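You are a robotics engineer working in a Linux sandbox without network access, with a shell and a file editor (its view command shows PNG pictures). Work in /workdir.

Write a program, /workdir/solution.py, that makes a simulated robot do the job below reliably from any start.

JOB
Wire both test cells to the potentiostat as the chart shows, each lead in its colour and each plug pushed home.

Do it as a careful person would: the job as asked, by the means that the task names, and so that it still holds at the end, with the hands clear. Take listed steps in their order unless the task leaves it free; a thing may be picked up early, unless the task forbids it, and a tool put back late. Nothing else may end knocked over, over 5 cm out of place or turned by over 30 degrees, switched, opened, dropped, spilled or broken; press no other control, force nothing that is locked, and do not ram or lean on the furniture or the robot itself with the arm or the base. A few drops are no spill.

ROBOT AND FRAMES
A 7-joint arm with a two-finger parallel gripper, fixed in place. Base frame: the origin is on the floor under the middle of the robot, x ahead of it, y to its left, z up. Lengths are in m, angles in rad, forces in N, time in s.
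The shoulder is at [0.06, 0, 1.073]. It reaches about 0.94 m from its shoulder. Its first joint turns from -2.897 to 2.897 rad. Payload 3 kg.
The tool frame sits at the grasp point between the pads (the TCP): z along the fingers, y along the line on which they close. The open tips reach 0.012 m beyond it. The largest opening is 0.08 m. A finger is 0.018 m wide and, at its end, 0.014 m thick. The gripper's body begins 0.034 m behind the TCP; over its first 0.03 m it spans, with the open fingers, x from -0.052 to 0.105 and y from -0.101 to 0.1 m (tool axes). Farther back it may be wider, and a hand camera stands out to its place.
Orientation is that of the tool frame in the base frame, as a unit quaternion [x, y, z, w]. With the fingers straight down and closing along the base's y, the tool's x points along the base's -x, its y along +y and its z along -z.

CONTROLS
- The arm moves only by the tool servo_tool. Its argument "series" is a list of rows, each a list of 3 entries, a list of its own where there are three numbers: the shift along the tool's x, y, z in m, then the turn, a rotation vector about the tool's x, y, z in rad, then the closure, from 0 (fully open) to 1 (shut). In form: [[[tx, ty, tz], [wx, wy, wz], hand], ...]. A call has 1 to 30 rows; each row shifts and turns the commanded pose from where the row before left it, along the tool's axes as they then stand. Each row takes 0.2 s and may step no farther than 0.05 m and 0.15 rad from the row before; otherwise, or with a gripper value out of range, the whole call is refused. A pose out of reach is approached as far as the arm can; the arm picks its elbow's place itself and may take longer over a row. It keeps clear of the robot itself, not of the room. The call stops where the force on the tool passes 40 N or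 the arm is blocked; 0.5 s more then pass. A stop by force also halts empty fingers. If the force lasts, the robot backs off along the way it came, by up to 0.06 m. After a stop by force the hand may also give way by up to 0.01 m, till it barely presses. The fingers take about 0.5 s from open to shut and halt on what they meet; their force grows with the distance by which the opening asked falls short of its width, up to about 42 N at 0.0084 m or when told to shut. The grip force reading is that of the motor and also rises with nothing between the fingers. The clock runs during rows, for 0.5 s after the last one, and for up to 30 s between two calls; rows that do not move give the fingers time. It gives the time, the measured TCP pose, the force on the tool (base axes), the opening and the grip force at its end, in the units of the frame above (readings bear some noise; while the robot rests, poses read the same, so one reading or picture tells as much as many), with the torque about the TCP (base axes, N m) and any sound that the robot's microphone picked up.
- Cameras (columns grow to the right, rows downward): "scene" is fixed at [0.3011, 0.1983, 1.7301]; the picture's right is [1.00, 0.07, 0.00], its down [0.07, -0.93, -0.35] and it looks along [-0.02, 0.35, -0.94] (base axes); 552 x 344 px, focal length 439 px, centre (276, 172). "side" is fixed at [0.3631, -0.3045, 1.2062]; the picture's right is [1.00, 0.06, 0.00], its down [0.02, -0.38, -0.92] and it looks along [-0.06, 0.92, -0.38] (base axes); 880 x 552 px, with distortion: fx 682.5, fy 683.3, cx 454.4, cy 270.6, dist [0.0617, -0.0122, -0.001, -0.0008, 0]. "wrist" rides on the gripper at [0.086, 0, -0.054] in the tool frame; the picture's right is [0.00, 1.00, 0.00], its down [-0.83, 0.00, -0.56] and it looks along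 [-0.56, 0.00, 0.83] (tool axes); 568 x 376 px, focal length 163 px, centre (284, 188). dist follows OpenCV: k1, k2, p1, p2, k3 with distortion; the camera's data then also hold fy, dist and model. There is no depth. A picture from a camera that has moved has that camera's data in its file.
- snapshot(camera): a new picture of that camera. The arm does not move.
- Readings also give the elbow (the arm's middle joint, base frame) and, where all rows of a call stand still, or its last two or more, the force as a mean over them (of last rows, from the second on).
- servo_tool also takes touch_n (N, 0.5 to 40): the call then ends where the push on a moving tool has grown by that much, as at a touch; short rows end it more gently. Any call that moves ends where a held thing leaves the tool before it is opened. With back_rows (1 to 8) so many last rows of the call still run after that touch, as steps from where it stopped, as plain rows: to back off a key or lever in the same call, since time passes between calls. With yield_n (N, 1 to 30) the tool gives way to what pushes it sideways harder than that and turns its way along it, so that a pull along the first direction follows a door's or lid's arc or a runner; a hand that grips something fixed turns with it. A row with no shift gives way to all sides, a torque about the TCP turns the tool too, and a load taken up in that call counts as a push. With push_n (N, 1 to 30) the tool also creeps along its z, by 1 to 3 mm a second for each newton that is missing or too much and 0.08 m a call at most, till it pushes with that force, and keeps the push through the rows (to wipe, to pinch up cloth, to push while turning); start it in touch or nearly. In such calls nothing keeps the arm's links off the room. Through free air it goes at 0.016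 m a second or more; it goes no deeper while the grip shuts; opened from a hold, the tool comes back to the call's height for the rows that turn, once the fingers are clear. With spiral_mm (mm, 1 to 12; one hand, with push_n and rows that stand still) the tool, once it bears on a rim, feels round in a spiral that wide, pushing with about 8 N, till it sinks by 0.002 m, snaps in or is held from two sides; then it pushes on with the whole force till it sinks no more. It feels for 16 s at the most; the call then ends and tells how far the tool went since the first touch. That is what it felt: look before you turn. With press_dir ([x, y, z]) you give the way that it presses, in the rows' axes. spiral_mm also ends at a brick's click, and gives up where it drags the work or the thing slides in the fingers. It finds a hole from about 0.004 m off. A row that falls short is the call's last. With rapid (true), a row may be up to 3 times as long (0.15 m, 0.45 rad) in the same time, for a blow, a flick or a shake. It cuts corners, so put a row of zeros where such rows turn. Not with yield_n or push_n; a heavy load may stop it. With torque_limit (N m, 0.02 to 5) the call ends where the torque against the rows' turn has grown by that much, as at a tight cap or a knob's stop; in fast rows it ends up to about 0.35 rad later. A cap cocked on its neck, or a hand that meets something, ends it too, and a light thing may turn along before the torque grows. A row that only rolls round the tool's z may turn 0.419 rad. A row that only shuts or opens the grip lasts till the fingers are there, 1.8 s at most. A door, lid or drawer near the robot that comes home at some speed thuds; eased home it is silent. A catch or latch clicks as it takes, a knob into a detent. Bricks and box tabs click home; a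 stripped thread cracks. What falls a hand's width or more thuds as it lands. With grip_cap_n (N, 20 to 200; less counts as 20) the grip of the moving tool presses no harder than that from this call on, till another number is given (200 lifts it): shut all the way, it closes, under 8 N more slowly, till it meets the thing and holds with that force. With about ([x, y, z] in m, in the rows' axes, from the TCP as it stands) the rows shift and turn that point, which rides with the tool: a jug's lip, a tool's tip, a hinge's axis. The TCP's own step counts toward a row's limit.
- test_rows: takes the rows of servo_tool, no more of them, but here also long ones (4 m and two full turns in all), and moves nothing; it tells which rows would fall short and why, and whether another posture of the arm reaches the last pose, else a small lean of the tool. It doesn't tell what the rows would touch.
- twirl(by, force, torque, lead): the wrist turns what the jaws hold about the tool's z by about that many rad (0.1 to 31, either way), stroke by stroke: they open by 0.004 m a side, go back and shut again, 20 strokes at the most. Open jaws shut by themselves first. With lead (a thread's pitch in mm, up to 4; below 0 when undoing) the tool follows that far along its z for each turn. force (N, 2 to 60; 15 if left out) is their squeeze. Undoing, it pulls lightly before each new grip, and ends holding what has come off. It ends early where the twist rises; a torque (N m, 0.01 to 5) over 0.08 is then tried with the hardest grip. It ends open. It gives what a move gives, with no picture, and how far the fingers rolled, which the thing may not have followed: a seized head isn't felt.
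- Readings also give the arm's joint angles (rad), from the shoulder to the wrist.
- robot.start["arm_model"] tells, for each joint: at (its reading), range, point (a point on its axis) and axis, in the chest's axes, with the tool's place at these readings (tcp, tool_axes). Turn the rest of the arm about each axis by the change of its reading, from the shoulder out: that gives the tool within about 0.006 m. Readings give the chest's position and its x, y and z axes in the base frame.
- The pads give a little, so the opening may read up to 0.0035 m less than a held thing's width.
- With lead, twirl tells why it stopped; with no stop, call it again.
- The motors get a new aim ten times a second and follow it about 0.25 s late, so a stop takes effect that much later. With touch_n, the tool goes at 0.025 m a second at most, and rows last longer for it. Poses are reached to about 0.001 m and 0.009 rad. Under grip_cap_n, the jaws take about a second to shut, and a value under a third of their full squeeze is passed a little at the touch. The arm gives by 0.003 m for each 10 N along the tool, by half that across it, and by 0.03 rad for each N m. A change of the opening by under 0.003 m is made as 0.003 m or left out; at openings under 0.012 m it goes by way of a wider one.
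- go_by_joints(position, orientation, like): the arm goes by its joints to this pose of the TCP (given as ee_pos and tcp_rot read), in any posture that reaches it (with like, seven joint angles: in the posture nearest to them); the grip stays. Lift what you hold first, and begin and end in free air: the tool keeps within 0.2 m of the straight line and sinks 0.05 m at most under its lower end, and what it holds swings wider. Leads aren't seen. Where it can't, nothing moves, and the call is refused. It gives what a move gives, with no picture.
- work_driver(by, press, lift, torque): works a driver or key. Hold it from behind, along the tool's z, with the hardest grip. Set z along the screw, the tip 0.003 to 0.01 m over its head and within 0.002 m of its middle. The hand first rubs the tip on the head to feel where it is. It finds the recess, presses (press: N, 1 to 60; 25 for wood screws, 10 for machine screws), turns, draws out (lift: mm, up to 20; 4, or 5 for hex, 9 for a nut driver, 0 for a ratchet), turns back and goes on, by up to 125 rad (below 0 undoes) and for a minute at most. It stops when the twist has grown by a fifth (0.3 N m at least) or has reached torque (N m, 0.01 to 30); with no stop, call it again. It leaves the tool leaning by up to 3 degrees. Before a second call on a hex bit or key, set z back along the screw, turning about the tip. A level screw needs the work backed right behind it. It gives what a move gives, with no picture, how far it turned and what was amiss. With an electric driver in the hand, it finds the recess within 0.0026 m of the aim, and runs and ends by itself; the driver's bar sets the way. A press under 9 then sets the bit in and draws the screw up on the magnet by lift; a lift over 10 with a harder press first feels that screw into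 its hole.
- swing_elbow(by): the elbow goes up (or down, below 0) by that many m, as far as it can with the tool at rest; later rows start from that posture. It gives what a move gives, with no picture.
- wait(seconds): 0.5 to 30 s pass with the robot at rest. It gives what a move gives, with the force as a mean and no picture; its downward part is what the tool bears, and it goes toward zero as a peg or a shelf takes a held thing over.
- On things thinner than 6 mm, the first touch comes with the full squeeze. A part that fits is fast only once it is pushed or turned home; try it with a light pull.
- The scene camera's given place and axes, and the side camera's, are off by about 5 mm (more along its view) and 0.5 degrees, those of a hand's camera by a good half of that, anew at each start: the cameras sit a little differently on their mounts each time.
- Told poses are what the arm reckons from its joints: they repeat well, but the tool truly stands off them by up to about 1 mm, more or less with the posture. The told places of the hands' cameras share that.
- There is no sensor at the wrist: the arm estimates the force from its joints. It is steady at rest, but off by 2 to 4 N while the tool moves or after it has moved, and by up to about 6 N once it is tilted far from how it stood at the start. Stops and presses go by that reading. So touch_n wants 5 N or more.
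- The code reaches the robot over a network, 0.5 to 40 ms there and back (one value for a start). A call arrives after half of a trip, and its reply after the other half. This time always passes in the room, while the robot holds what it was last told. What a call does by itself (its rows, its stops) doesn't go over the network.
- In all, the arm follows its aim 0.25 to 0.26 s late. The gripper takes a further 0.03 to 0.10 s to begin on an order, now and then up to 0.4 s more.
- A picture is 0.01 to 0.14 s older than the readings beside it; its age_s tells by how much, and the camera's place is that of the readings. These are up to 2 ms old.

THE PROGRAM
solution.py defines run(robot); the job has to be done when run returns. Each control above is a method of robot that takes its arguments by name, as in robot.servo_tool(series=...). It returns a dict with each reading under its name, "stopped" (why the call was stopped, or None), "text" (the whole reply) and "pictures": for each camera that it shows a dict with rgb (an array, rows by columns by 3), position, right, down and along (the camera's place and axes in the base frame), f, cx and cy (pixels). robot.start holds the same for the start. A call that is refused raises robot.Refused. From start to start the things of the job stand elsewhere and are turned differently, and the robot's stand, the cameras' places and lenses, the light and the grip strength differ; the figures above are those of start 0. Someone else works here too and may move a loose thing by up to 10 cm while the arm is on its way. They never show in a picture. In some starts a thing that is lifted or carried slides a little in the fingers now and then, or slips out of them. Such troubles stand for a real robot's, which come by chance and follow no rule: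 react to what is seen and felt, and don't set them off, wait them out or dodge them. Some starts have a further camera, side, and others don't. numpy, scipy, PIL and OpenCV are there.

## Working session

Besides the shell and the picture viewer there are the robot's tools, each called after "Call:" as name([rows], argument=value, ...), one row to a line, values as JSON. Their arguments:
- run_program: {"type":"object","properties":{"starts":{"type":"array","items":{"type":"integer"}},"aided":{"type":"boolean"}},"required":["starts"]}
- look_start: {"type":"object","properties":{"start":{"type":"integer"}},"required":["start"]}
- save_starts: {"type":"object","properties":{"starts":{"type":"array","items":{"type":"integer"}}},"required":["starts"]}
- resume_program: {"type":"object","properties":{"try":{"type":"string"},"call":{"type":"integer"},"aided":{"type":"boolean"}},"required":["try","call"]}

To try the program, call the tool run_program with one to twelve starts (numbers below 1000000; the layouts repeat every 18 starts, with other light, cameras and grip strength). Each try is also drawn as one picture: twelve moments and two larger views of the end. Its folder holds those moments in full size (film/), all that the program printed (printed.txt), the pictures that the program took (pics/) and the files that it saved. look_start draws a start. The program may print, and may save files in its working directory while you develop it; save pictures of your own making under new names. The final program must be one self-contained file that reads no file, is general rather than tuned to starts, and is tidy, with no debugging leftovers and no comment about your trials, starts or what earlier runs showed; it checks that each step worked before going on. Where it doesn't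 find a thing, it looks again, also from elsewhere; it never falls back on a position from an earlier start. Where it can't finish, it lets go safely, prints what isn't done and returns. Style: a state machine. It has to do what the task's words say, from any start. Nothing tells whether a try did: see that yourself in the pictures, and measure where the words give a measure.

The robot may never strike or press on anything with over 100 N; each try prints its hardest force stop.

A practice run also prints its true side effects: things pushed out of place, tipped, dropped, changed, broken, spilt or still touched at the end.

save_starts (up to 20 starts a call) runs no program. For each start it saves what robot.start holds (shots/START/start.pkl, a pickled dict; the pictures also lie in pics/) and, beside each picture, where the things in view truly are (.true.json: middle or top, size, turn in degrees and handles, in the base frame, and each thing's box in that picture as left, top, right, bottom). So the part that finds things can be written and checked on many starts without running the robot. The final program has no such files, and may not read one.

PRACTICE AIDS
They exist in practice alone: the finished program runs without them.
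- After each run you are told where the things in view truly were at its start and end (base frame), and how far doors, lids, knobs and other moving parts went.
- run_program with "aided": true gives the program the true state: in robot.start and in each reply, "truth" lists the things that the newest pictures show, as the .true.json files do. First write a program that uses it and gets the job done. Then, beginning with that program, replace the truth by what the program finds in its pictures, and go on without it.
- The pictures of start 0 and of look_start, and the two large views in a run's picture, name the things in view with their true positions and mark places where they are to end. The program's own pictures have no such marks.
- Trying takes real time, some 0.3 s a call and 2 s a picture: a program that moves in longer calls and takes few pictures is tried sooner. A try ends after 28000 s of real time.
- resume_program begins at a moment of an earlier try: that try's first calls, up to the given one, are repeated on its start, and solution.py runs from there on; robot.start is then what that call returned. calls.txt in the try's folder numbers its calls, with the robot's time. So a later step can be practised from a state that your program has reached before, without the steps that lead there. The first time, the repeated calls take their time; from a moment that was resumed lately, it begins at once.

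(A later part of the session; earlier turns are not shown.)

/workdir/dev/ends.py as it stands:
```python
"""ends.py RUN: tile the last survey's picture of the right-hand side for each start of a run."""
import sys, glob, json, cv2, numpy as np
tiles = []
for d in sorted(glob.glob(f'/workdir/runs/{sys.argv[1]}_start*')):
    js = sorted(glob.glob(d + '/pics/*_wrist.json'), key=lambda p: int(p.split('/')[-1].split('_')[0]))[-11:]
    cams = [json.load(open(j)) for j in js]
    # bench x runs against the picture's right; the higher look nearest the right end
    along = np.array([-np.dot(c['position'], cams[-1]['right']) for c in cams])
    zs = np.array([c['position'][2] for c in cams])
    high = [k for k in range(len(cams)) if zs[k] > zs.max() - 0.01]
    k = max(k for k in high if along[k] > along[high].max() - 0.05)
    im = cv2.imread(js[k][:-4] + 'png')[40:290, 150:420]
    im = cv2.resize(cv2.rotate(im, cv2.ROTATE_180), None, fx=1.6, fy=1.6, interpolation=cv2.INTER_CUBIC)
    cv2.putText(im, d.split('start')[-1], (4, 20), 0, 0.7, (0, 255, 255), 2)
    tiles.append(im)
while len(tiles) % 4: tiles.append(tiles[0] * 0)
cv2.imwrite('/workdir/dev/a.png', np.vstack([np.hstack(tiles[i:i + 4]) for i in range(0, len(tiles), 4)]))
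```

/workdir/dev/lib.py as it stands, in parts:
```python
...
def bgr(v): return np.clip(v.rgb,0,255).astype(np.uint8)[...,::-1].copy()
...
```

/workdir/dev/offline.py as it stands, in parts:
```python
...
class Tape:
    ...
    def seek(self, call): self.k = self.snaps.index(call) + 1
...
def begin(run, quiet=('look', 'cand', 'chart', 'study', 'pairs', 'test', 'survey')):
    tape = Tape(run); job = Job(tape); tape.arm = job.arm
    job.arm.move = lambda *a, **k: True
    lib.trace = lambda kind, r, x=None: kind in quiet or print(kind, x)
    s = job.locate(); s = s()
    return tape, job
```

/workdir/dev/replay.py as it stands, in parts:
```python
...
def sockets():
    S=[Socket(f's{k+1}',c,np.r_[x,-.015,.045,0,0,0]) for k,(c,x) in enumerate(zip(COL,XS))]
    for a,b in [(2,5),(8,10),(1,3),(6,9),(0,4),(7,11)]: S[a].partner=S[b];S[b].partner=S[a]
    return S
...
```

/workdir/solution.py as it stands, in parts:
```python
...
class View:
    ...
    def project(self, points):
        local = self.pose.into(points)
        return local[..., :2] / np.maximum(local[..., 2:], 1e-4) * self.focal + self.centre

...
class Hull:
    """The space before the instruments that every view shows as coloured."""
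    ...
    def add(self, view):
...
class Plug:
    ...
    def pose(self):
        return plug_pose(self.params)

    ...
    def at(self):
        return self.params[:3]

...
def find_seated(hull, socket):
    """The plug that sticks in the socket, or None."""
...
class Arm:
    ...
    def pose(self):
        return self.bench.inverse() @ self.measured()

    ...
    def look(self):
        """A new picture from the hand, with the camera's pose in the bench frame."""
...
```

View /workdir/dev/a.png

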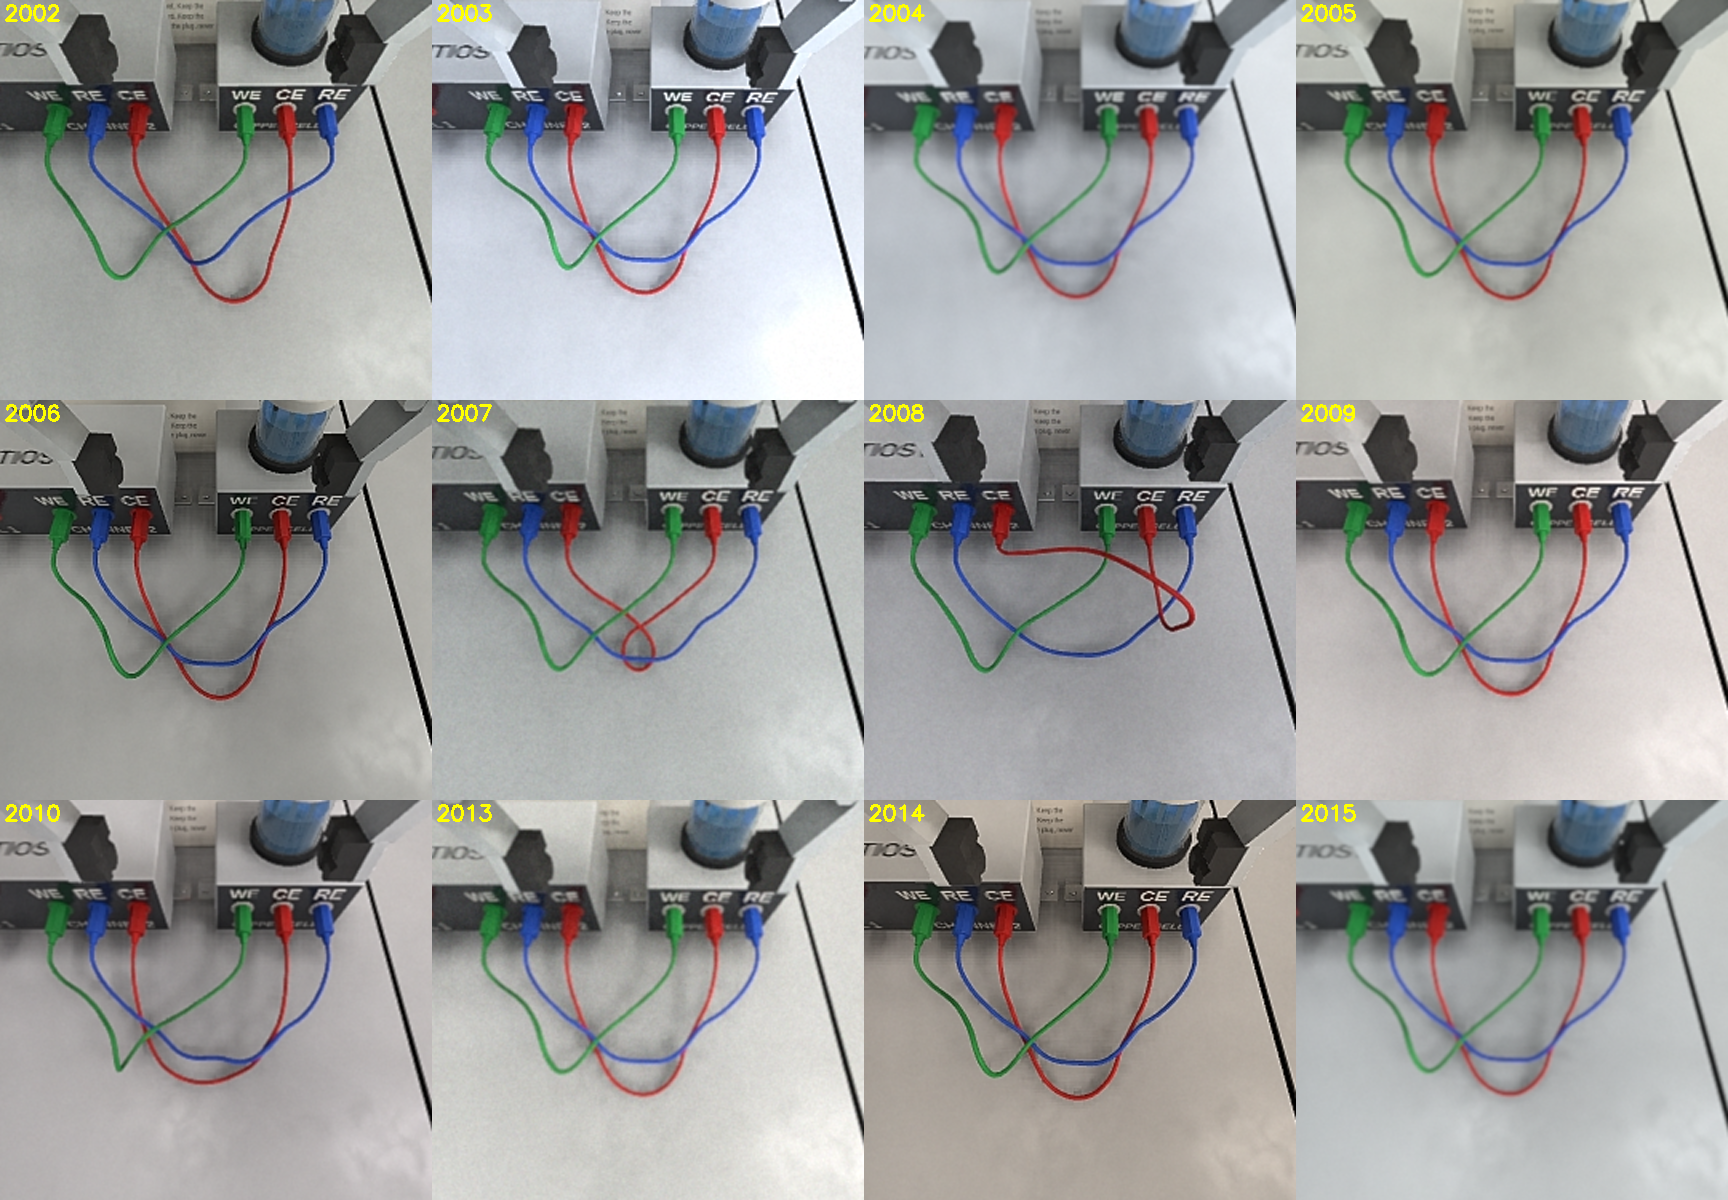

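View /workdir/runs/056_start2008/film.png

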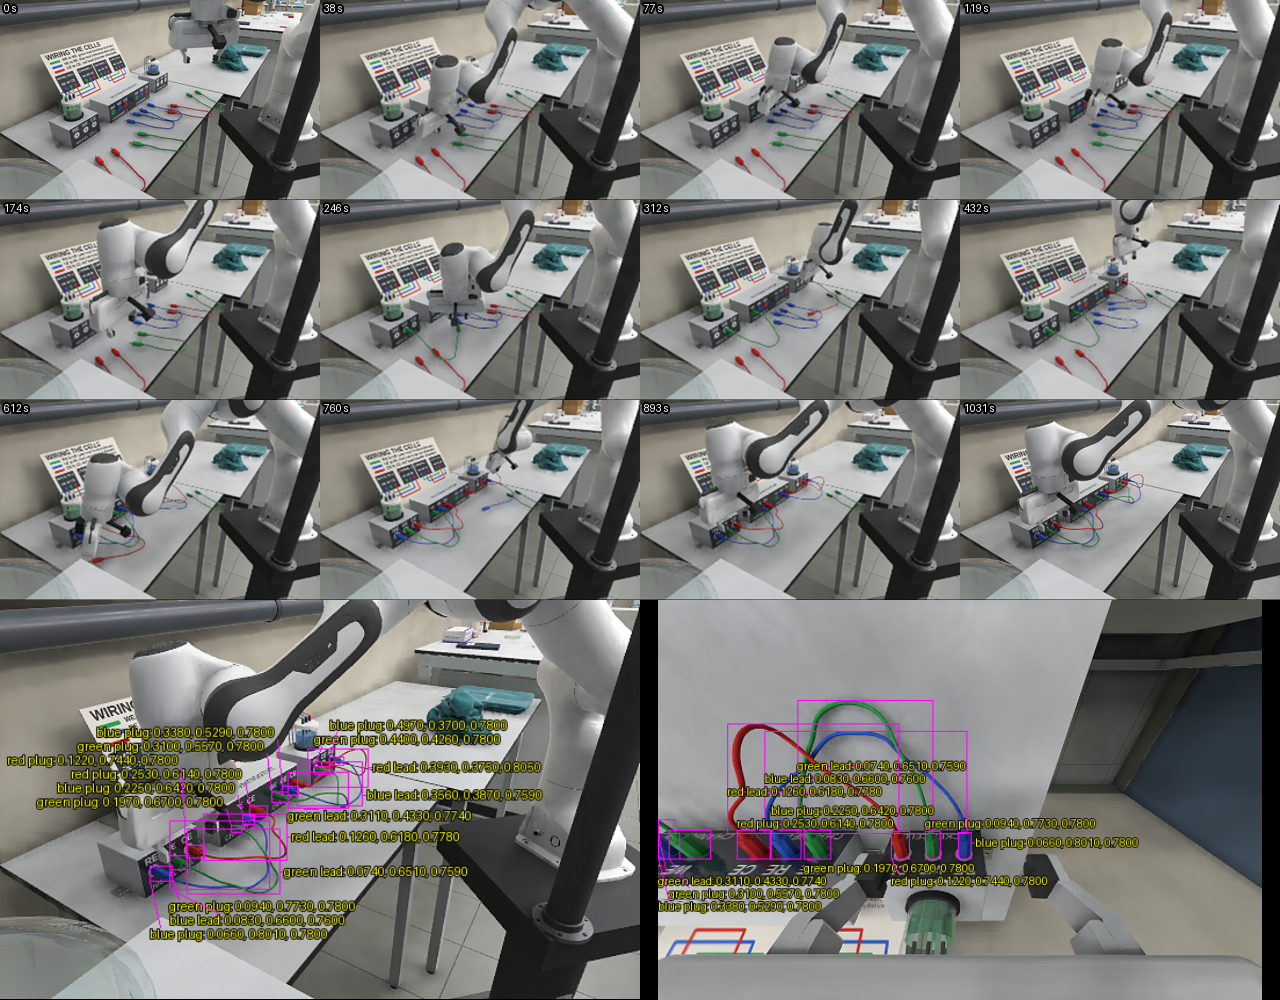

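Call:
run_program(starts=[2011,2012,2016,2017,2018,2019,2033,72017,72035,72005,72008,72010])

```text
start 2011: the program ran to its end; ended at 952 s after 522 calls; force stops 0; side effects: none; picture: runs/057_start2011/film.png
truly, at the start (base frame, m): green lead middle [0.016, 0.521, 0.739]; green plug middle [0.054, 0.626, 0.743], turned -36.0 degrees; green plug middle [0.103, 0.591, 0.743], turned -36.0 degrees; blue lead middle [0.112, 0.45, 0.739]; blue plug middle [0.158, 0.552, 0.743], turned -40.0 degrees; blue plug middle [0.204, 0.514, 0.743], turned -40.0 degrees; red lead middle [-0.092, 0.779, 0.738]; red plug middle [0.011, 0.821, 0.743], turned -83.0 degrees; red plug middle [0.019, 0.762, 0.743], turned -83.0 degrees; green lead middle [0.388, 0.252, 0.739]; green plug middle [0.417, 0.361, 0.743], turned -31.0 degrees; green plug middle [0.468, 0.33, 0.743], turned -31.0 degrees; blue lead middle [0.238, 0.415, 0.739]; blue plug middle [0.277, 0.519, 0.743], turned -35.0 degrees; blue plug middle [0.327, 0.485, 0.743], turned -35.0 degrees; red lead middle [0.277, 0.296, 0.739]
truly, at the end (base frame, m): green lead middle [0.075, 0.651, 0.758]; green plug middle [0.094, 0.773, 0.78], turned -45.0 degrees; green plug middle [0.196, 0.67, 0.78], turned -45.0 degrees; blue lead middle [0.09, 0.664, 0.768]; blue plug middle [0.225, 0.642, 0.78], turned -45.0 degrees; blue plug middle [0.066, 0.801, 0.78], turned -44.0 degrees; red lead middle [0.115, 0.621, 0.772]; red plug middle [0.253, 0.614, 0.78], turned -45.0 degrees; red plug middle [0.122, 0.744, 0.78], turned -45.0 degrees; green lead middle [0.323, 0.433, 0.774]; green plug middle [0.44, 0.426, 0.78], turned -45.0 degrees; green plug middle [0.31, 0.557, 0.78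], turned -45.0 degrees; blue lead middle [0.35, 0.394, 0.772]; blue plug middle [0.497, 0.37, 0.78], turned -45.0 degrees; blue plug middle [0.338, 0.529, 0.78], turned -45.0 degrees; red lead middle [0.346, 0.379, 0.758]
Both cells are wired and all plugs are home.

start 2012: the program ran to its end; ended at 976 s after 606 calls; force stops 0; side effects: none; picture: runs/057_start2012/film.png
truly, at the start (base frame, m): green lead middle [0.441, 0.424, 0.739]; green plug middle [0.544, 0.468, 0.743], turned -83.0 degrees; green plug middle [0.551, 0.408, 0.743], turned -83.0 degrees; blue lead middle [0.434, 0.301, 0.74]; blue plug middle [0.535, 0.343, 0.743], turned -84.0 degrees; blue plug middle [0.547, 0.289, 0.743], turned -83.0 degrees; red lead middle [0.327, 0.588, 0.738]; red plug middle [0.436, 0.561, 0.743], turned -119.0 degrees; red plug middle [0.407, 0.509, 0.743], turned -119.0 degrees; green lead middle [0.431, -0.075, 0.739]; green plug middle [0.523, -0.011, 0.743], turned -71.0 degrees; green plug middle [0.543, -0.068, 0.743], turned -71.0 degrees; blue lead middle [0.461, 0.234, 0.74]; blue plug middle [0.568, 0.237, 0.743], turned -108.0 degrees; blue plug middle [0.563, 0.175, 0.743], turned -105.0 degrees; red lead middle [0.429, 0.066, 0.739]
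truly, at the end (base frame, m): green lead middle [0.513, 0.458, 0.758]; green plug middle [0.613, 0.53, 0.78], turned -90.0 degrees; green plug middle [0.613, 0.385, 0.78], turned -90.0 degrees; blue lead middle [0.524, 0.458, 0.764]; blue plug middle [0.613, 0.57, 0.78], turned -90.0 degrees; blue plug middle [0.613, 0.345, 0.78], turned -90.0 degrees; red lead middle [0.524, 0.398, 0.778]; red plug middle [0.613, 0.305, 0.78], turned -90.0 degrees; red plug middle [0.613, 0.49, 0.78], turned -90.0 degrees; green lead middle [0.525, 0.132, 0.779]; green plug middle [0.613, 0.04, 0.78], turned -90.0 degrees; green plug middle [0.613, 0.225, 0.78], turned -90.0 degrees; blue lead middle [0.524, 0.072, 0.763]; blue plug middle [0.613, 0.185, 0.78], turned -90.0 degrees; blue plug middle [0.613, -0.04, 0.78], turned -90.0 degrees; red lead middle [0.513, 0.074, 0.758]
Both cells are wired and all plugs are home.

start 2016: the program ran to its end; ended at 797 s after 437 calls; force stops 0; side effects: none; picture: runs/057_start2016/film.png
truly, at the start (base frame, m): green lead middle [0.17, 0.591, 0.739]; green plug middle [0.222, 0.69, 0.743], turned -44.0 degrees; green plug middle [0.266, 0.649, 0.743], turned -44.0 degrees; blue lead middle [0.232, 0.507, 0.739]; blue plug middle [0.308, 0.59, 0.743], turned -58.0 degrees; blue plug middle [0.34, 0.539, 0.743], turned -58.0 degrees; red lead middle [0.015, 0.69, 0.739]; red plug middle [0.091, 0.773, 0.743], turned -58.0 degrees; red plug middle [0.123, 0.722, 0.743], turned -58.0 degrees; green lead middle [0.495, 0.292, 0.739]; green plug middle [0.57, 0.375, 0.743], turned -58.0 degrees; green plug middle [0.602, 0.325, 0.743], turned -58.0 degrees; blue lead middle [0.38, 0.4, 0.739]; blue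 plug middle [0.395, 0.511, 0.743], turned -23.0 degrees; blue plug middle [0.45, 0.488, 0.743], turned -23.0 degrees; red lead middle [0.374, 0.261, 0.739]
truly, at the end (base frame, m): green lead middle [0.216, 0.651, 0.758]; green plug middle [0.235, 0.773, 0.78], turned -45.0 degrees; green plug middle [0.338, 0.67, 0.78], turned -45.0 degrees; blue lead middle [0.223, 0.658, 0.764]; blue plug middle [0.207, 0.801, 0.78], turned -45.0 degrees; blue plug middle [0.366, 0.642, 0.78], turned -45.0 degrees; red lead middle [0.266, 0.618, 0.779]; red plug middle [0.394, 0.614, 0.78], turned -46.0 degrees; red plug middle [0.264, 0.744, 0.78], turned -45.0 degrees; green lead middle [0.455, 0.429, 0.778]; green plug middle [0.582, 0.426, 0.78], turned -45.0 degrees; green plug middle [0.451, 0.557, 0.78], turned -45.0 degrees; blue lead middle [0.495, 0.386, 0.764]; blue plug middle [0.479, 0.529, 0.78], turned -45.0 degrees; blue plug middle [0.638, 0.37, 0.78], turned -45.0 degrees; red lead middle [0.488, 0.378, 0.757]
Both cells are wired and all plugs are home.

start 2017: the program ran to its end; ended at 863 s after 489 calls; force stops 1, the hardest at 40 N; side effects: none; picture: runs/057_start2017/film.png
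truly, at the start (base frame, m): green lead middle [0.323, 0.482, 0.739]; green plug middle [0.371, 0.584, 0.743], turned -41.0 degrees; green plug middle [0.416, 0.545, 0.743], turned -41.0 degrees; blue lead middle [0.381, 0.368, 0.739]; blue plug middle [0.452, 0.455, 0.743], turned -55.0 degrees; blue plug middle [0.487, 0.406, 0.743], turned -55.0 degrees; red lead middle [0.194, 0.575, 0.739]; red plug middle [0.245, 0.675, 0.743], turned -42.0 degrees; red plug middle [0.29, 0.635, 0.743], turned -42.0 degrees; green lead middle [0.693, 0.094, 0.739]; green plug middle [0.735, 0.197, 0.743], turned -38.0 degrees; green plug middle [0.783, 0.161, 0.743], turned -38.0 degrees; blue lead middle [0.445, 0.276, 0.739]; blue plug middle [0.507, 0.369, 0.743], turned -50.0 degrees; blue plug middle [0.546, 0.323, 0.743], turned -50.0 degrees; red lead middle [0.566, 0.235, 0.739]
truly, at the end (base frame, m): green lead middle [0.357, 0.509, 0.758]; green plug middle [0.377, 0.631, 0.78], turned -45.0 degrees; green plug middle [0.479, 0.529, 0.78], turned -45.0 degrees; blue lead middle [0.364, 0.517, 0.764]; blue plug middle [0.349, 0.66, 0.78], turned -45.0 degrees; blue plug middle [0.507, 0.5, 0.78], turned -46.0 degrees; red lead middle [0.409, 0.477, 0.778]; red plug middle [0.536, 0.472, 0.78], turned -45.0 degrees; red plug middle [0.405, 0.603, 0.78], turned -45.0 degrees; green lead middle [0.597, 0.288, 0.778]; green plug middle [0.723, 0.285, 0.78], turned -45.0 degrees; green plug middle [0.593, 0.416, 0.78], turned -45.0 degrees; blue lead middle [0.637, 0.245, 0.763]; blue plug middle [0.621, 0.387, 0.78], turned -45.0 degrees; blue plug middle [0.78, 0.228, 0.78], turned -45.0 degrees; red lead middle [0.629, 0.237, 0.757]
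Both cells are wired and all plugs are home.

start 2018: the program ran to its end; ended at 1183 s after 726 calls; force stops 0; side effects: none; picture: runs/057_start2018/film.png
truly, at the start (base frame, m): green lead middle [0.107, 0.601, 0.739]; green plug middle [0.191, 0.673, 0.743], turned -66.0 degrees; green plug middle [0.218, 0.62, 0.743], turned -66.0 degrees; blue lead middle [0.272, 0.508, 0.739]; blue plug middle [0.293, 0.617, 0.743], turned -25.0 degrees; blue plug middle [0.342, 0.595, 0.743], turned -26.0 degrees; red lead middle [0.098, 0.671, 0.74]; red plug middle [0.136, 0.777, 0.743], turned -35.0 degrees; red plug middle [0.185, 0.742, 0.743], turned -36.0 degrees; green lead middle [0.364, 0.266, 0.739]; green plug middle [0.447, 0.342, 0.743], turned -63.0 degrees; green plug middle [0.474, 0.288, 0.743], turned -63.0 degrees; blue lead middle [0.318, 0.452, 0.74]; blue plug middle [0.416, 0.505, 0.743], turned -75.0 degrees; blue plug middle [0.426, 0.465, 0.743], turned -70.0 degrees; red lead middle [0.475, 0.319, 0.745]
truly, at the end (base frame, m): green lead middle [0.215, 0.652, 0.757]; green plug middle [0.236, 0.773, 0.78], turned -45.0 degrees; green plug middle [0.338, 0.67, 0.78], turned -45.0 degrees; blue lead middle [0.224, 0.659, 0.762]; blue plug middle [0.207, 0.801, 0.78], turned -45.0 degrees; blue plug middle [0.366, 0.642, 0.78], turned -45.0 degrees; red lead middle [0.266, 0.616, 0.778]; red plug middle [0.395, 0.614, 0.78], turned -45.0 degrees; red plug middle [0.264, 0.744, 0.78], turned -45.0 degrees; green lead middle [0.446, 0.427, 0.763]; green plug middle [0.451, 0.557, 0.78], turned -45.0 degrees; green plug middle [0.582, 0.426, 0.78], turned -45.0 degrees; blue lead middle [0.501, 0.392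, 0.78]; blue plug middle [0.639, 0.37, 0.78], turned -45.0 degrees; blue plug middle [0.48, 0.529, 0.78], turned -45.0 degrees; red lead middle [0.486, 0.38, 0.76]
Both cells are wired and all plugs are home.

start 2019: the program ran to its end; ended at 796 s after 450 calls; force stops 0; side effects: none; picture: runs/057_start2019/film.png
truly, at the start (base frame, m): green lead middle [0.38, 0.362, 0.739]; green plug middle [0.475, 0.421, 0.743], turned -74.0 degrees; green plug middle [0.492, 0.364, 0.743], turned -74.0 degrees; blue lead middle [0.426, 0.281, 0.739]; blue plug middle [0.536, 0.304, 0.743], turned -94.0 degrees; blue plug middle [0.532, 0.244, 0.743], turned -94.0 degrees; red lead middle [0.4, 0.566, 0.739]; red plug middle [0.512, 0.554, 0.743], turned -112.0 degrees; red plug middle [0.49, 0.498, 0.743], turned -112.0 degrees; green lead middle [0.423, -0.114, 0.739]; green plug middle [0.531, -0.084, 0.743], turned -90.0 degrees; green plug middle [0.531, -0.144, 0.743], turned -90.0 degrees; blue lead middle [0.404, 0.082, 0.739]; blue plug middle [0.473, 0.172, 0.743], turned -53.0 degrees; blue plug middle [0.507, 0.122, 0.743], turned -56.0 degrees; red lead middle [0.434, 0.057, 0.74]
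truly, at the end (base frame, m): green lead middle [0.513, 0.408, 0.757]; green plug middle [0.613, 0.48, 0.78], turned -90.0 degrees; green plug middle [0.613, 0.335, 0.78], turned -90.0 degrees; blue lead middle [0.524, 0.408, 0.764]; blue plug middle [0.613, 0.52, 0.78], turned -90.0 degrees; blue plug middle [0.613, 0.295, 0.78], turned -90.0 degrees; red lead middle [0.526, 0.348, 0.778]; red plug middle [0.613, 0.255, 0.78], turned -91.0 degrees; red plug middle [0.613, 0.44, 0.78], turned -90.0 degrees; green lead middle [0.525, 0.081, 0.777]; green plug middle [0.613, -0.01, 0.78], turned -90.0 degrees; green plug middle [0.613, 0.175, 0.78], turned -89.0 degrees; blue lead middle [0.525, 0.024, 0.76]; blue plug middle [0.613, 0.135, 0.78], turned -90.0 degrees; blue plug middle [0.613, -0.09, 0.78], turned -90.0 degrees; red lead middle [0.513, 0.022, 0.757]
Both cells are wired and all plugs are home.

start 2033: the program ran to its end; ended at 1074 s after 534 calls; force stops 1, the hardest at 40 N; side effects: none; picture: runs/057_start2033/film.png
truly, at the start (base frame, m): green lead middle [-0.047, 0.545, 0.739]; green plug middle [0.045, 0.609, 0.743], turned -71.0 degrees; green plug middle [0.064, 0.552, 0.743], turned -71.0 degrees; blue lead middle [0.101, 0.502, 0.739]; blue plug middle [0.173, 0.588, 0.743], turned -56.0 degrees; blue plug middle [0.207, 0.539, 0.743], turned -56.0 degrees; red lead middle [-0.097, 0.715, 0.739]; red plug middle [-0.006, 0.781, 0.743], turned -70.0 degrees; red plug middle [0.015, 0.724, 0.743], turned -70.0 degrees; green lead middle [0.358, 0.246, 0.739]; green plug middle [0.396, 0.352, 0.743], turned -36.0 degrees; green plug middle [0.445, 0.317, 0.743], turned -36.0 degrees; blue lead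 middle [0.24, 0.407, 0.739]; blue plug middle [0.257, 0.517, 0.743], turned -27.0 degrees; blue plug middle [0.312, 0.493, 0.743], turned -24.0 degrees; red lead middle [0.227, 0.353, 0.74]
truly, at the end (base frame, m): green lead middle [0.074, 0.651, 0.758]; green plug middle [0.094, 0.773, 0.78], turned -45.0 degrees; green plug middle [0.197, 0.67, 0.78], turned -45.0 degrees; blue lead middle [0.082, 0.658, 0.764]; blue plug middle [0.066, 0.801, 0.78], turned -45.0 degrees; blue plug middle [0.225, 0.642, 0.78], turned -46.0 degrees; red lead middle [0.125, 0.618, 0.778]; red plug middle [0.253, 0.614, 0.78], turned -45.0 degrees; red plug middle [0.122, 0.744, 0.78], turned -45.0 degrees; green lead middle [0.314, 0.429, 0.779]; green plug middle [0.441, 0.426, 0.78], turned -45.0 degrees; green plug middle [0.31, 0.557, 0.78], turned -45.0 degrees; blue lead middle [0.354, 0.386, 0.764]; blue plug middle [0.338, 0.529, 0.78], turned -45.0 degrees; blue plug middle [0.497, 0.37, 0.78], turned -45.0 degrees; red lead middle [0.346, 0.378, 0.758]
Both cells are wired and all plugs are home.

start 72017: the program ran to its end; ended at 1092 s after 558 calls; force stops 0; side effects: none; picture: runs/057_start72017/film.png
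truly, at the start (base frame, m): green lead middle [-0.047, 0.545, 0.739]; green plug middle [0.045, 0.609, 0.743], turned -71.0 degrees; green plug middle [0.064, 0.552, 0.743], turned -71.0 degrees; blue lead middle [0.101, 0.502, 0.739]; blue plug middle [0.173, 0.588, 0.743], turned -56.0 degrees; blue plug middle [0.207, 0.539, 0.743], turned -56.0 degrees; red lead middle [-0.097, 0.715, 0.739]; red plug middle [-0.006, 0.781, 0.743], turned -70.0 degrees; red plug middle [0.015, 0.724, 0.743], turned -70.0 degrees; green lead middle [0.358, 0.247, 0.739]; green plug middle [0.396, 0.352, 0.743], turned -36.0 degrees; green plug middle [0.445, 0.317, 0.743], turned -36.0 degrees; blue lead middle [0.24, 0.407, 0.739]; blue plug middle [0.257, 0.517, 0.743], turned -27.0 degrees; blue plug middle [0.312, 0.493, 0.743], turned -24.0 degrees; red lead middle [0.227, 0.353, 0.74]
truly, at the end (base frame, m): green lead middle [0.074, 0.651, 0.758]; green plug middle [0.094, 0.773, 0.78], turned -45.0 degrees; green plug middle [0.196, 0.67, 0.78], turned -45.0 degrees; blue lead middle [0.081, 0.658, 0.764]; blue plug middle [0.066, 0.801, 0.78], turned -45.0 degrees; blue plug middle [0.225, 0.642, 0.78], turned -46.0 degrees; red lead middle [0.126, 0.619, 0.779]; red plug middle [0.253, 0.614, 0.78], turned -45.0 degrees; red plug middle [0.122, 0.744, 0.78], turned -45.0 degrees; green lead middle [0.32, 0.431, 0.775]; green plug middle [0.44, 0.426, 0.78], turned -45.0 degrees; green plug middle [0.31, 0.557, 0.78], turned -45.0 degrees; blue lead middle [0.35, 0.394, 0.77]; blue plug middle [0.497, 0.37, 0.78], turned -46.0 degrees; blue plug middle [0.338, 0.529, 0.78], turned -45.0 degrees; red lead middle [0.347, 0.378, 0.758]
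Both cells are wired and all plugs are home.

start 72035: the program ran to its end; ended at 917 s after 501 calls; force stops 0; side effects: none; picture: runs/057_start72035/film.png
truly, at the start (base frame, m): green lead middle [-0.047, 0.545, 0.739]; green plug middle [0.045, 0.609, 0.743], turned -71.0 degrees; green plug middle [0.064, 0.552, 0.743], turned -71.0 degrees; blue lead middle [0.101, 0.502, 0.739]; blue plug middle [0.173, 0.588, 0.743], turned -56.0 degrees; blue plug middle [0.207, 0.539, 0.743], turned -56.0 degrees; red lead middle [-0.097, 0.715, 0.739]; red plug middle [-0.006, 0.781, 0.743], turned -70.0 degrees; red plug middle [0.015, 0.724, 0.743], turned -70.0 degrees; green lead middle [0.358, 0.246, 0.739]; green plug middle [0.396, 0.352, 0.743], turned -36.0 degrees; green plug middle [0.445, 0.317, 0.743], turned -36.0 degrees; blue lead middle [0.24, 0.407, 0.739]; blue plug middle [0.257, 0.517, 0.743], turned -27.0 degrees; blue plug middle [0.312, 0.493, 0.743], turned -24.0 degrees; red lead middle [0.227, 0.353, 0.74]
truly, at the end (base frame, m): green lead middle [0.074, 0.651, 0.757]; green plug middle [0.094, 0.773, 0.78], turned -45.0 degrees; green plug middle [0.197, 0.67, 0.78], turned -45.0 degrees; blue lead middle [0.082, 0.658, 0.764]; blue plug middle [0.066, 0.801, 0.78], turned -45.0 degrees; blue plug middle [0.225, 0.642, 0.78], turned -46.0 degrees; red lead middle [0.126, 0.618, 0.779]; red plug middle [0.253, 0.614, 0.78], turned -45.0 degrees; red plug middle [0.122, 0.744, 0.78], turned -45.0 degrees; green lead middle [0.313, 0.429, 0.778]; green plug middle [0.44, 0.426, 0.78], turned -45.0 degrees; green plug middle [0.31, 0.557, 0.78], turned -45.0 degrees; blue lead middle [0.354, 0.387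, 0.764]; blue plug middle [0.338, 0.529, 0.78], turned -45.0 degrees; blue plug middle [0.497, 0.37, 0.78], turned -45.0 degrees; red lead middle [0.346, 0.379, 0.757]
Both cells are wired and all plugs are home.

start 72005: the program ran to its end; ended at 894 s after 520 calls; force stops 0; side effects: none; picture: runs/057_start72005/film.png
truly, at the start (base frame, m): green lead middle [0.108, 0.573, 0.739]; green plug middle [0.201, 0.635, 0.743], turned -72.0 degrees; green plug middle [0.22, 0.578, 0.743], turned -72.0 degrees; blue lead middle [0.232, 0.488, 0.739]; blue plug middle [0.306, 0.572, 0.743], turned -57.0 degrees; blue plug middle [0.339, 0.521, 0.743], turned -57.0 degrees; red lead middle [0.051, 0.666, 0.739]; red plug middle [0.103, 0.766, 0.743], turned -43.0 degrees; red plug middle [0.146, 0.725, 0.743], turned -43.0 degrees; green lead middle [0.477, 0.196, 0.739]; green plug middle [0.544, 0.286, 0.743], turned -53.0 degrees; green plug middle [0.581, 0.238, 0.743], turned -53.0 degrees; blue lead middle [0.325, 0.345, 0.739]; blue plug middle [0.345, 0.456, 0.743], turned -25.0 degrees; blue plug middle [0.399, 0.43, 0.743], turned -28.0 degrees; red lead middle [0.412, 0.328, 0.739]
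truly, at the end (base frame, m): green lead middle [0.18, 0.616, 0.757]; green plug middle [0.2, 0.737, 0.78], turned -45.0 degrees; green plug middle [0.303, 0.635, 0.78], turned -45.0 degrees; blue lead middle [0.188, 0.623, 0.763]; blue plug middle [0.172, 0.765, 0.78], turned -45.0 degrees; blue plug middle [0.331, 0.607, 0.78], turned -45.0 degrees; red lead middle [0.232, 0.583, 0.777]; red plug middle [0.359, 0.578, 0.78], turned -45.0 degrees; red plug middle [0.228, 0.709, 0.78], turned -45.0 degrees; green lead middle [0.419, 0.393, 0.777]; green plug middle [0.546, 0.391, 0.78], turned -45.0 degrees; green plug middle [0.416, 0.522, 0.78], turned -45.0 degrees; blue lead middle [0.46, 0.351, 0.764]; blue plug middle [0.444, 0.493, 0.78], turned -45.0 degrees; blue plug middle [0.603, 0.334, 0.78], turned -45.0 degrees; red lead middle [0.452, 0.343, 0.757]
Both cells are wired and all plugs are home.

start 72008: the program ran to its end; ended at 986 s after 557 calls; force stops 0; side effects: none; picture: runs/057_start72008/film.png
truly, at the start (base frame, m): green lead middle [0.434, 0.536, 0.74]; green plug middle [0.545, 0.52, 0.743], turned -114.0 degrees; green plug middle [0.52, 0.465, 0.743], turned -114.0 degrees; blue lead middle [0.406, 0.392, 0.739]; blue plug middle [0.518, 0.4, 0.743], turned -102.0 degrees; blue plug middle [0.506, 0.341, 0.743], turned -102.0 degrees; red lead middle [0.367, 0.554, 0.739]; red plug middle [0.44, 0.639, 0.743], turned -56.0 degrees; red plug middle [0.474, 0.589, 0.743], turned -56.0 degrees; green lead middle [0.402, 0.058, 0.739]; green plug middle [0.51, 0.028, 0.743], turned -122.0 degrees; green plug middle [0.479, -0.023, 0.743], turned -122.0 degrees; blue lead middle [0.434, 0.231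, 0.74]; blue plug middle [0.538, 0.28, 0.743], turned -78.0 degrees; blue plug middle [0.542, 0.224, 0.743], turned -76.0 degrees; red lead middle [0.446, 0.159, 0.74]
truly, at the end (base frame, m): green lead middle [0.513, 0.507, 0.757]; green plug middle [0.613, 0.58, 0.78], turned -90.0 degrees; green plug middle [0.613, 0.435, 0.78], turned -90.0 degrees; blue lead middle [0.525, 0.507, 0.761]; blue plug middle [0.613, 0.62, 0.78], turned -90.0 degrees; blue plug middle [0.613, 0.395, 0.78], turned -90.0 degrees; red lead middle [0.52, 0.45, 0.769]; red plug middle [0.613, 0.355, 0.78], turned -90.0 degrees; red plug middle [0.613, 0.54, 0.78], turned -90.0 degrees; green lead middle [0.522, 0.178, 0.777]; green plug middle [0.613, 0.09, 0.78], turned -90.0 degrees; green plug middle [0.613, 0.275, 0.78], turned -89.0 degrees; blue lead middle [0.525, 0.123, 0.759]; blue plug middle [0.613, 0.235, 0.78], turned -90.0 degrees; blue plug middle [0.613, 0.01, 0.78], turned -90.0 degrees; red lead middle [0.521, 0.137, 0.768]
A plug had to be drawn clear first.
A plug had to be drawn clear first.
The plug caught on something or slipped.
A cord caught on the hand.
A plug had to be drawn clear first.
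Both cells are wired and all plugs are home.

start 72010: the program ran to its end; ended at 1113 s after 568 calls; force stops 0; side effects: none; picture: runs/057_start72010/film.png
truly, at the start (base frame, m): green lead middle [0.008, 0.5, 0.739]; green plug middle [0.028, 0.611, 0.743], turned -26.0 degrees; green plug middle [0.082, 0.584, 0.743], turned -26.0 degrees; blue lead middle [0.15, 0.506, 0.739]; blue plug middle [0.179, 0.615, 0.743], turned -31.0 degrees; blue plug middle [0.23, 0.584, 0.743], turned -31.0 degrees; red lead middle [-0.108, 0.66, 0.739]; red plug middle [-0.028, 0.739, 0.743], turned -61.0 degrees; red plug middle [0.001, 0.686, 0.743], turned -61.0 degrees; green lead middle [0.27, 0.222, 0.739]; green plug middle [0.36, 0.289, 0.743], turned -69.0 degrees; green plug middle [0.381, 0.234, 0.743], turned -69.0 degrees; blue lead middle [0.201, 0.45, 0.743]; blue plug middle [0.255, 0.548, 0.743], turned -45.0 degrees; blue plug middle [0.297, 0.506, 0.743], turned -45.0 degrees; red lead middle [0.19, 0.322, 0.739]
truly, at the end (base frame, m): green lead middle [0.074, 0.651, 0.757]; green plug middle [0.094, 0.773, 0.78], turned -45.0 degrees; green plug middle [0.196, 0.67, 0.78], turned -45.0 degrees; blue lead middle [0.082, 0.659, 0.763]; blue plug middle [0.066, 0.801, 0.78], turned -45.0 degrees; blue plug middle [0.225, 0.642, 0.78], turned -45.0 degrees; red lead middle [0.125, 0.617, 0.777]; red plug middle [0.253, 0.614, 0.78], turned -45.0 degrees; red plug middle [0.122, 0.744, 0.78], turned -45.0 degrees; green lead middle [0.311, 0.433, 0.774]; green plug middle [0.44, 0.426, 0.78], turned -45.0 degrees; green plug middle [0.31, 0.557, 0.78], turned -45.0 degrees; blue lead middle [0.355, 0.388, 0.759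]; blue plug middle [0.338, 0.529, 0.78], turned -45.0 degrees; blue plug middle [0.497, 0.37, 0.78], turned -45.0 degrees; red lead middle [0.437, 0.405, 0.778]
A plug had to be drawn clear first.
The plug stuck before it was home.
Both cells are wired and all plugs are home.
```

```bash
cd /workdir; python dev/ends.py 057; md5sum solution.py dev/final_056.py
```

```text
f271112bac9dddae7e548c2b957f8a7c  solution.py
f271112bac9dddae7e548c2b957f8a7c  dev/final_056.py
```

View /workdir/dev/a.png

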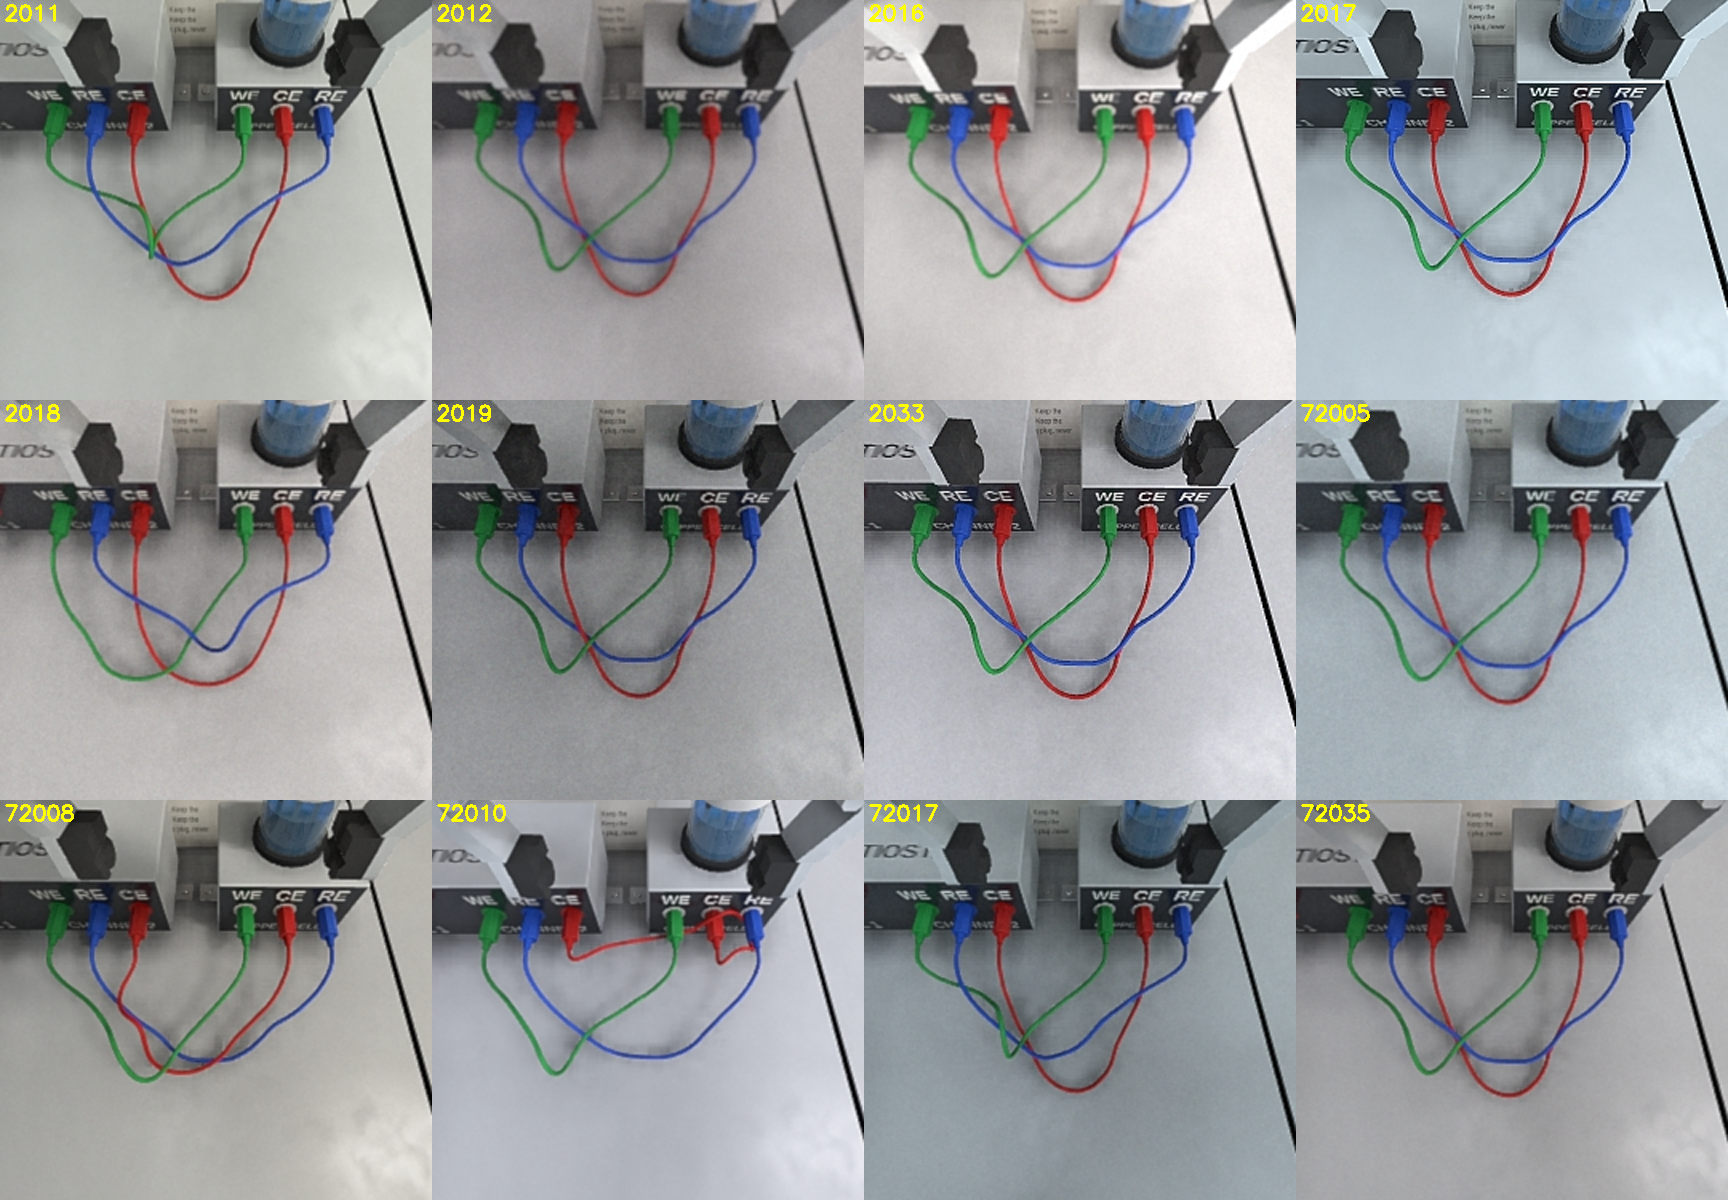

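```bash
cd /workdir/dev; cat > t36.py <<'E'
from offline import *
ims=[]
for run in ('057_start72010','056_start2008'):
    tape, job = begin(run, quiet=('look','cand','chart','study','pairs','test','survey','calib','sockets'))
    hull=Hull(); job.arm.opening=0.08
    calls=tape.calls; 
    # the trailing run of (move, snapshot) pairs is the last survey
    n=0
    for c in calls[::-1]:
        if c[3]=='snapshot': n+=1
        if n==6: first=int(c[0]); break
    tape.seek(first)
    for _ in range(6): hull.add(job.arm.look())
    print(run)
    for s in job.sockets[6:]:
        p=find_seated(hull,s); print('  ',s.name,p and ((p.at-s.home[:3])*1000).round(1),p and round(p.share,2))
    v=max((v for v in hull.views if v.pose.at[2]>0.22),key=lambda v:v.pose.at[0])
    c=v.project(np.array([0.19,-0.03,0.045])).astype(int)
    im=bgr(v)[c[1]-45:c[1]+45,c[0]-110:c[0]+110]
    ims.append(cv2.resize(cv2.rotate(im,cv2.ROTATE_180),None,fx=5,fy=5,interpolation=cv2.INTER_CUBIC))
cv2.imwrite('a.png',np.vstack(ims))
E
python t36.py; cd ..; grep -nE "trace|open\(|pickle|truth|TODO|start [0-9]" solution.py; python -m pyflakes solution.py; grep -l . runs/05[67]_start*/printed.txt | while read f; do n=$(grep -vcE "Both cells|drawn clear" $f); [ $n -gt 0 ] && echo $f $n; done
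```

```text
057_start72010
   green socket 7 [-0.4  2.5  0.5] 0.63
   blue socket 8 [ 0.2  0.4 -0.1] 0.58
   red socket 9 [ 1.1  0.5 -0.3] 0.57
   green socket 10 [ 0.5 -0.3 -0.4] 0.82
   red socket 11 [ 0.7 -0.6 -0.3] 0.57
   blue socket 12 [ 0.8  0.2 -0.5] 0.76
056_start2008
   green socket 7 [ 0.6  0.6 -0.4] 0.58
   blue socket 8 [0.5 0.2 0. ] 0.54
   red socket 9 [0.  3.  0.3] 0.6
   green socket 10 [-0.  -0.7 -0.1] 0.74
   red socket 11 [ 0.2 -0.5 -0.1] 0.72
   blue socket 12 [ 0.2 -0.2 -0.3] 0.72
runs/056_start2004/printed.txt 2
runs/056_start2006/printed.txt 3
runs/056_start2008/printed.txt 1
runs/056_start2013/printed.txt 1
runs/057_start72008/printed.txt 2
runs/057_start72010/printed.txt 1Traceback (most recent call last):
  File "/workdir/dev/t36.py", line 20, in <module>
    ims.append(cv2.resize(cv2.rotate(im,cv2.ROTATE_180),None,fx=5,fy=5,interpolation=cv2.INTER_CUBIC))
               ~~~~~~~~~~^^^^^^^^^^^^^^^^^^^^^^^^^^^^^^^^^^^^^^^^^^^^^^^^^^^^^^^^^^^^^^^^^^^^^^^^^^^^
cv2.error: OpenCV(4.12.0) /io/opencv/modules/imgproc/src/resize.cpp:4208: error: (-215:Assertion failed) !ssize.empty() in function 'resize'
python3.13: No module named pyflakes
```

View /workdir/dev/a.png

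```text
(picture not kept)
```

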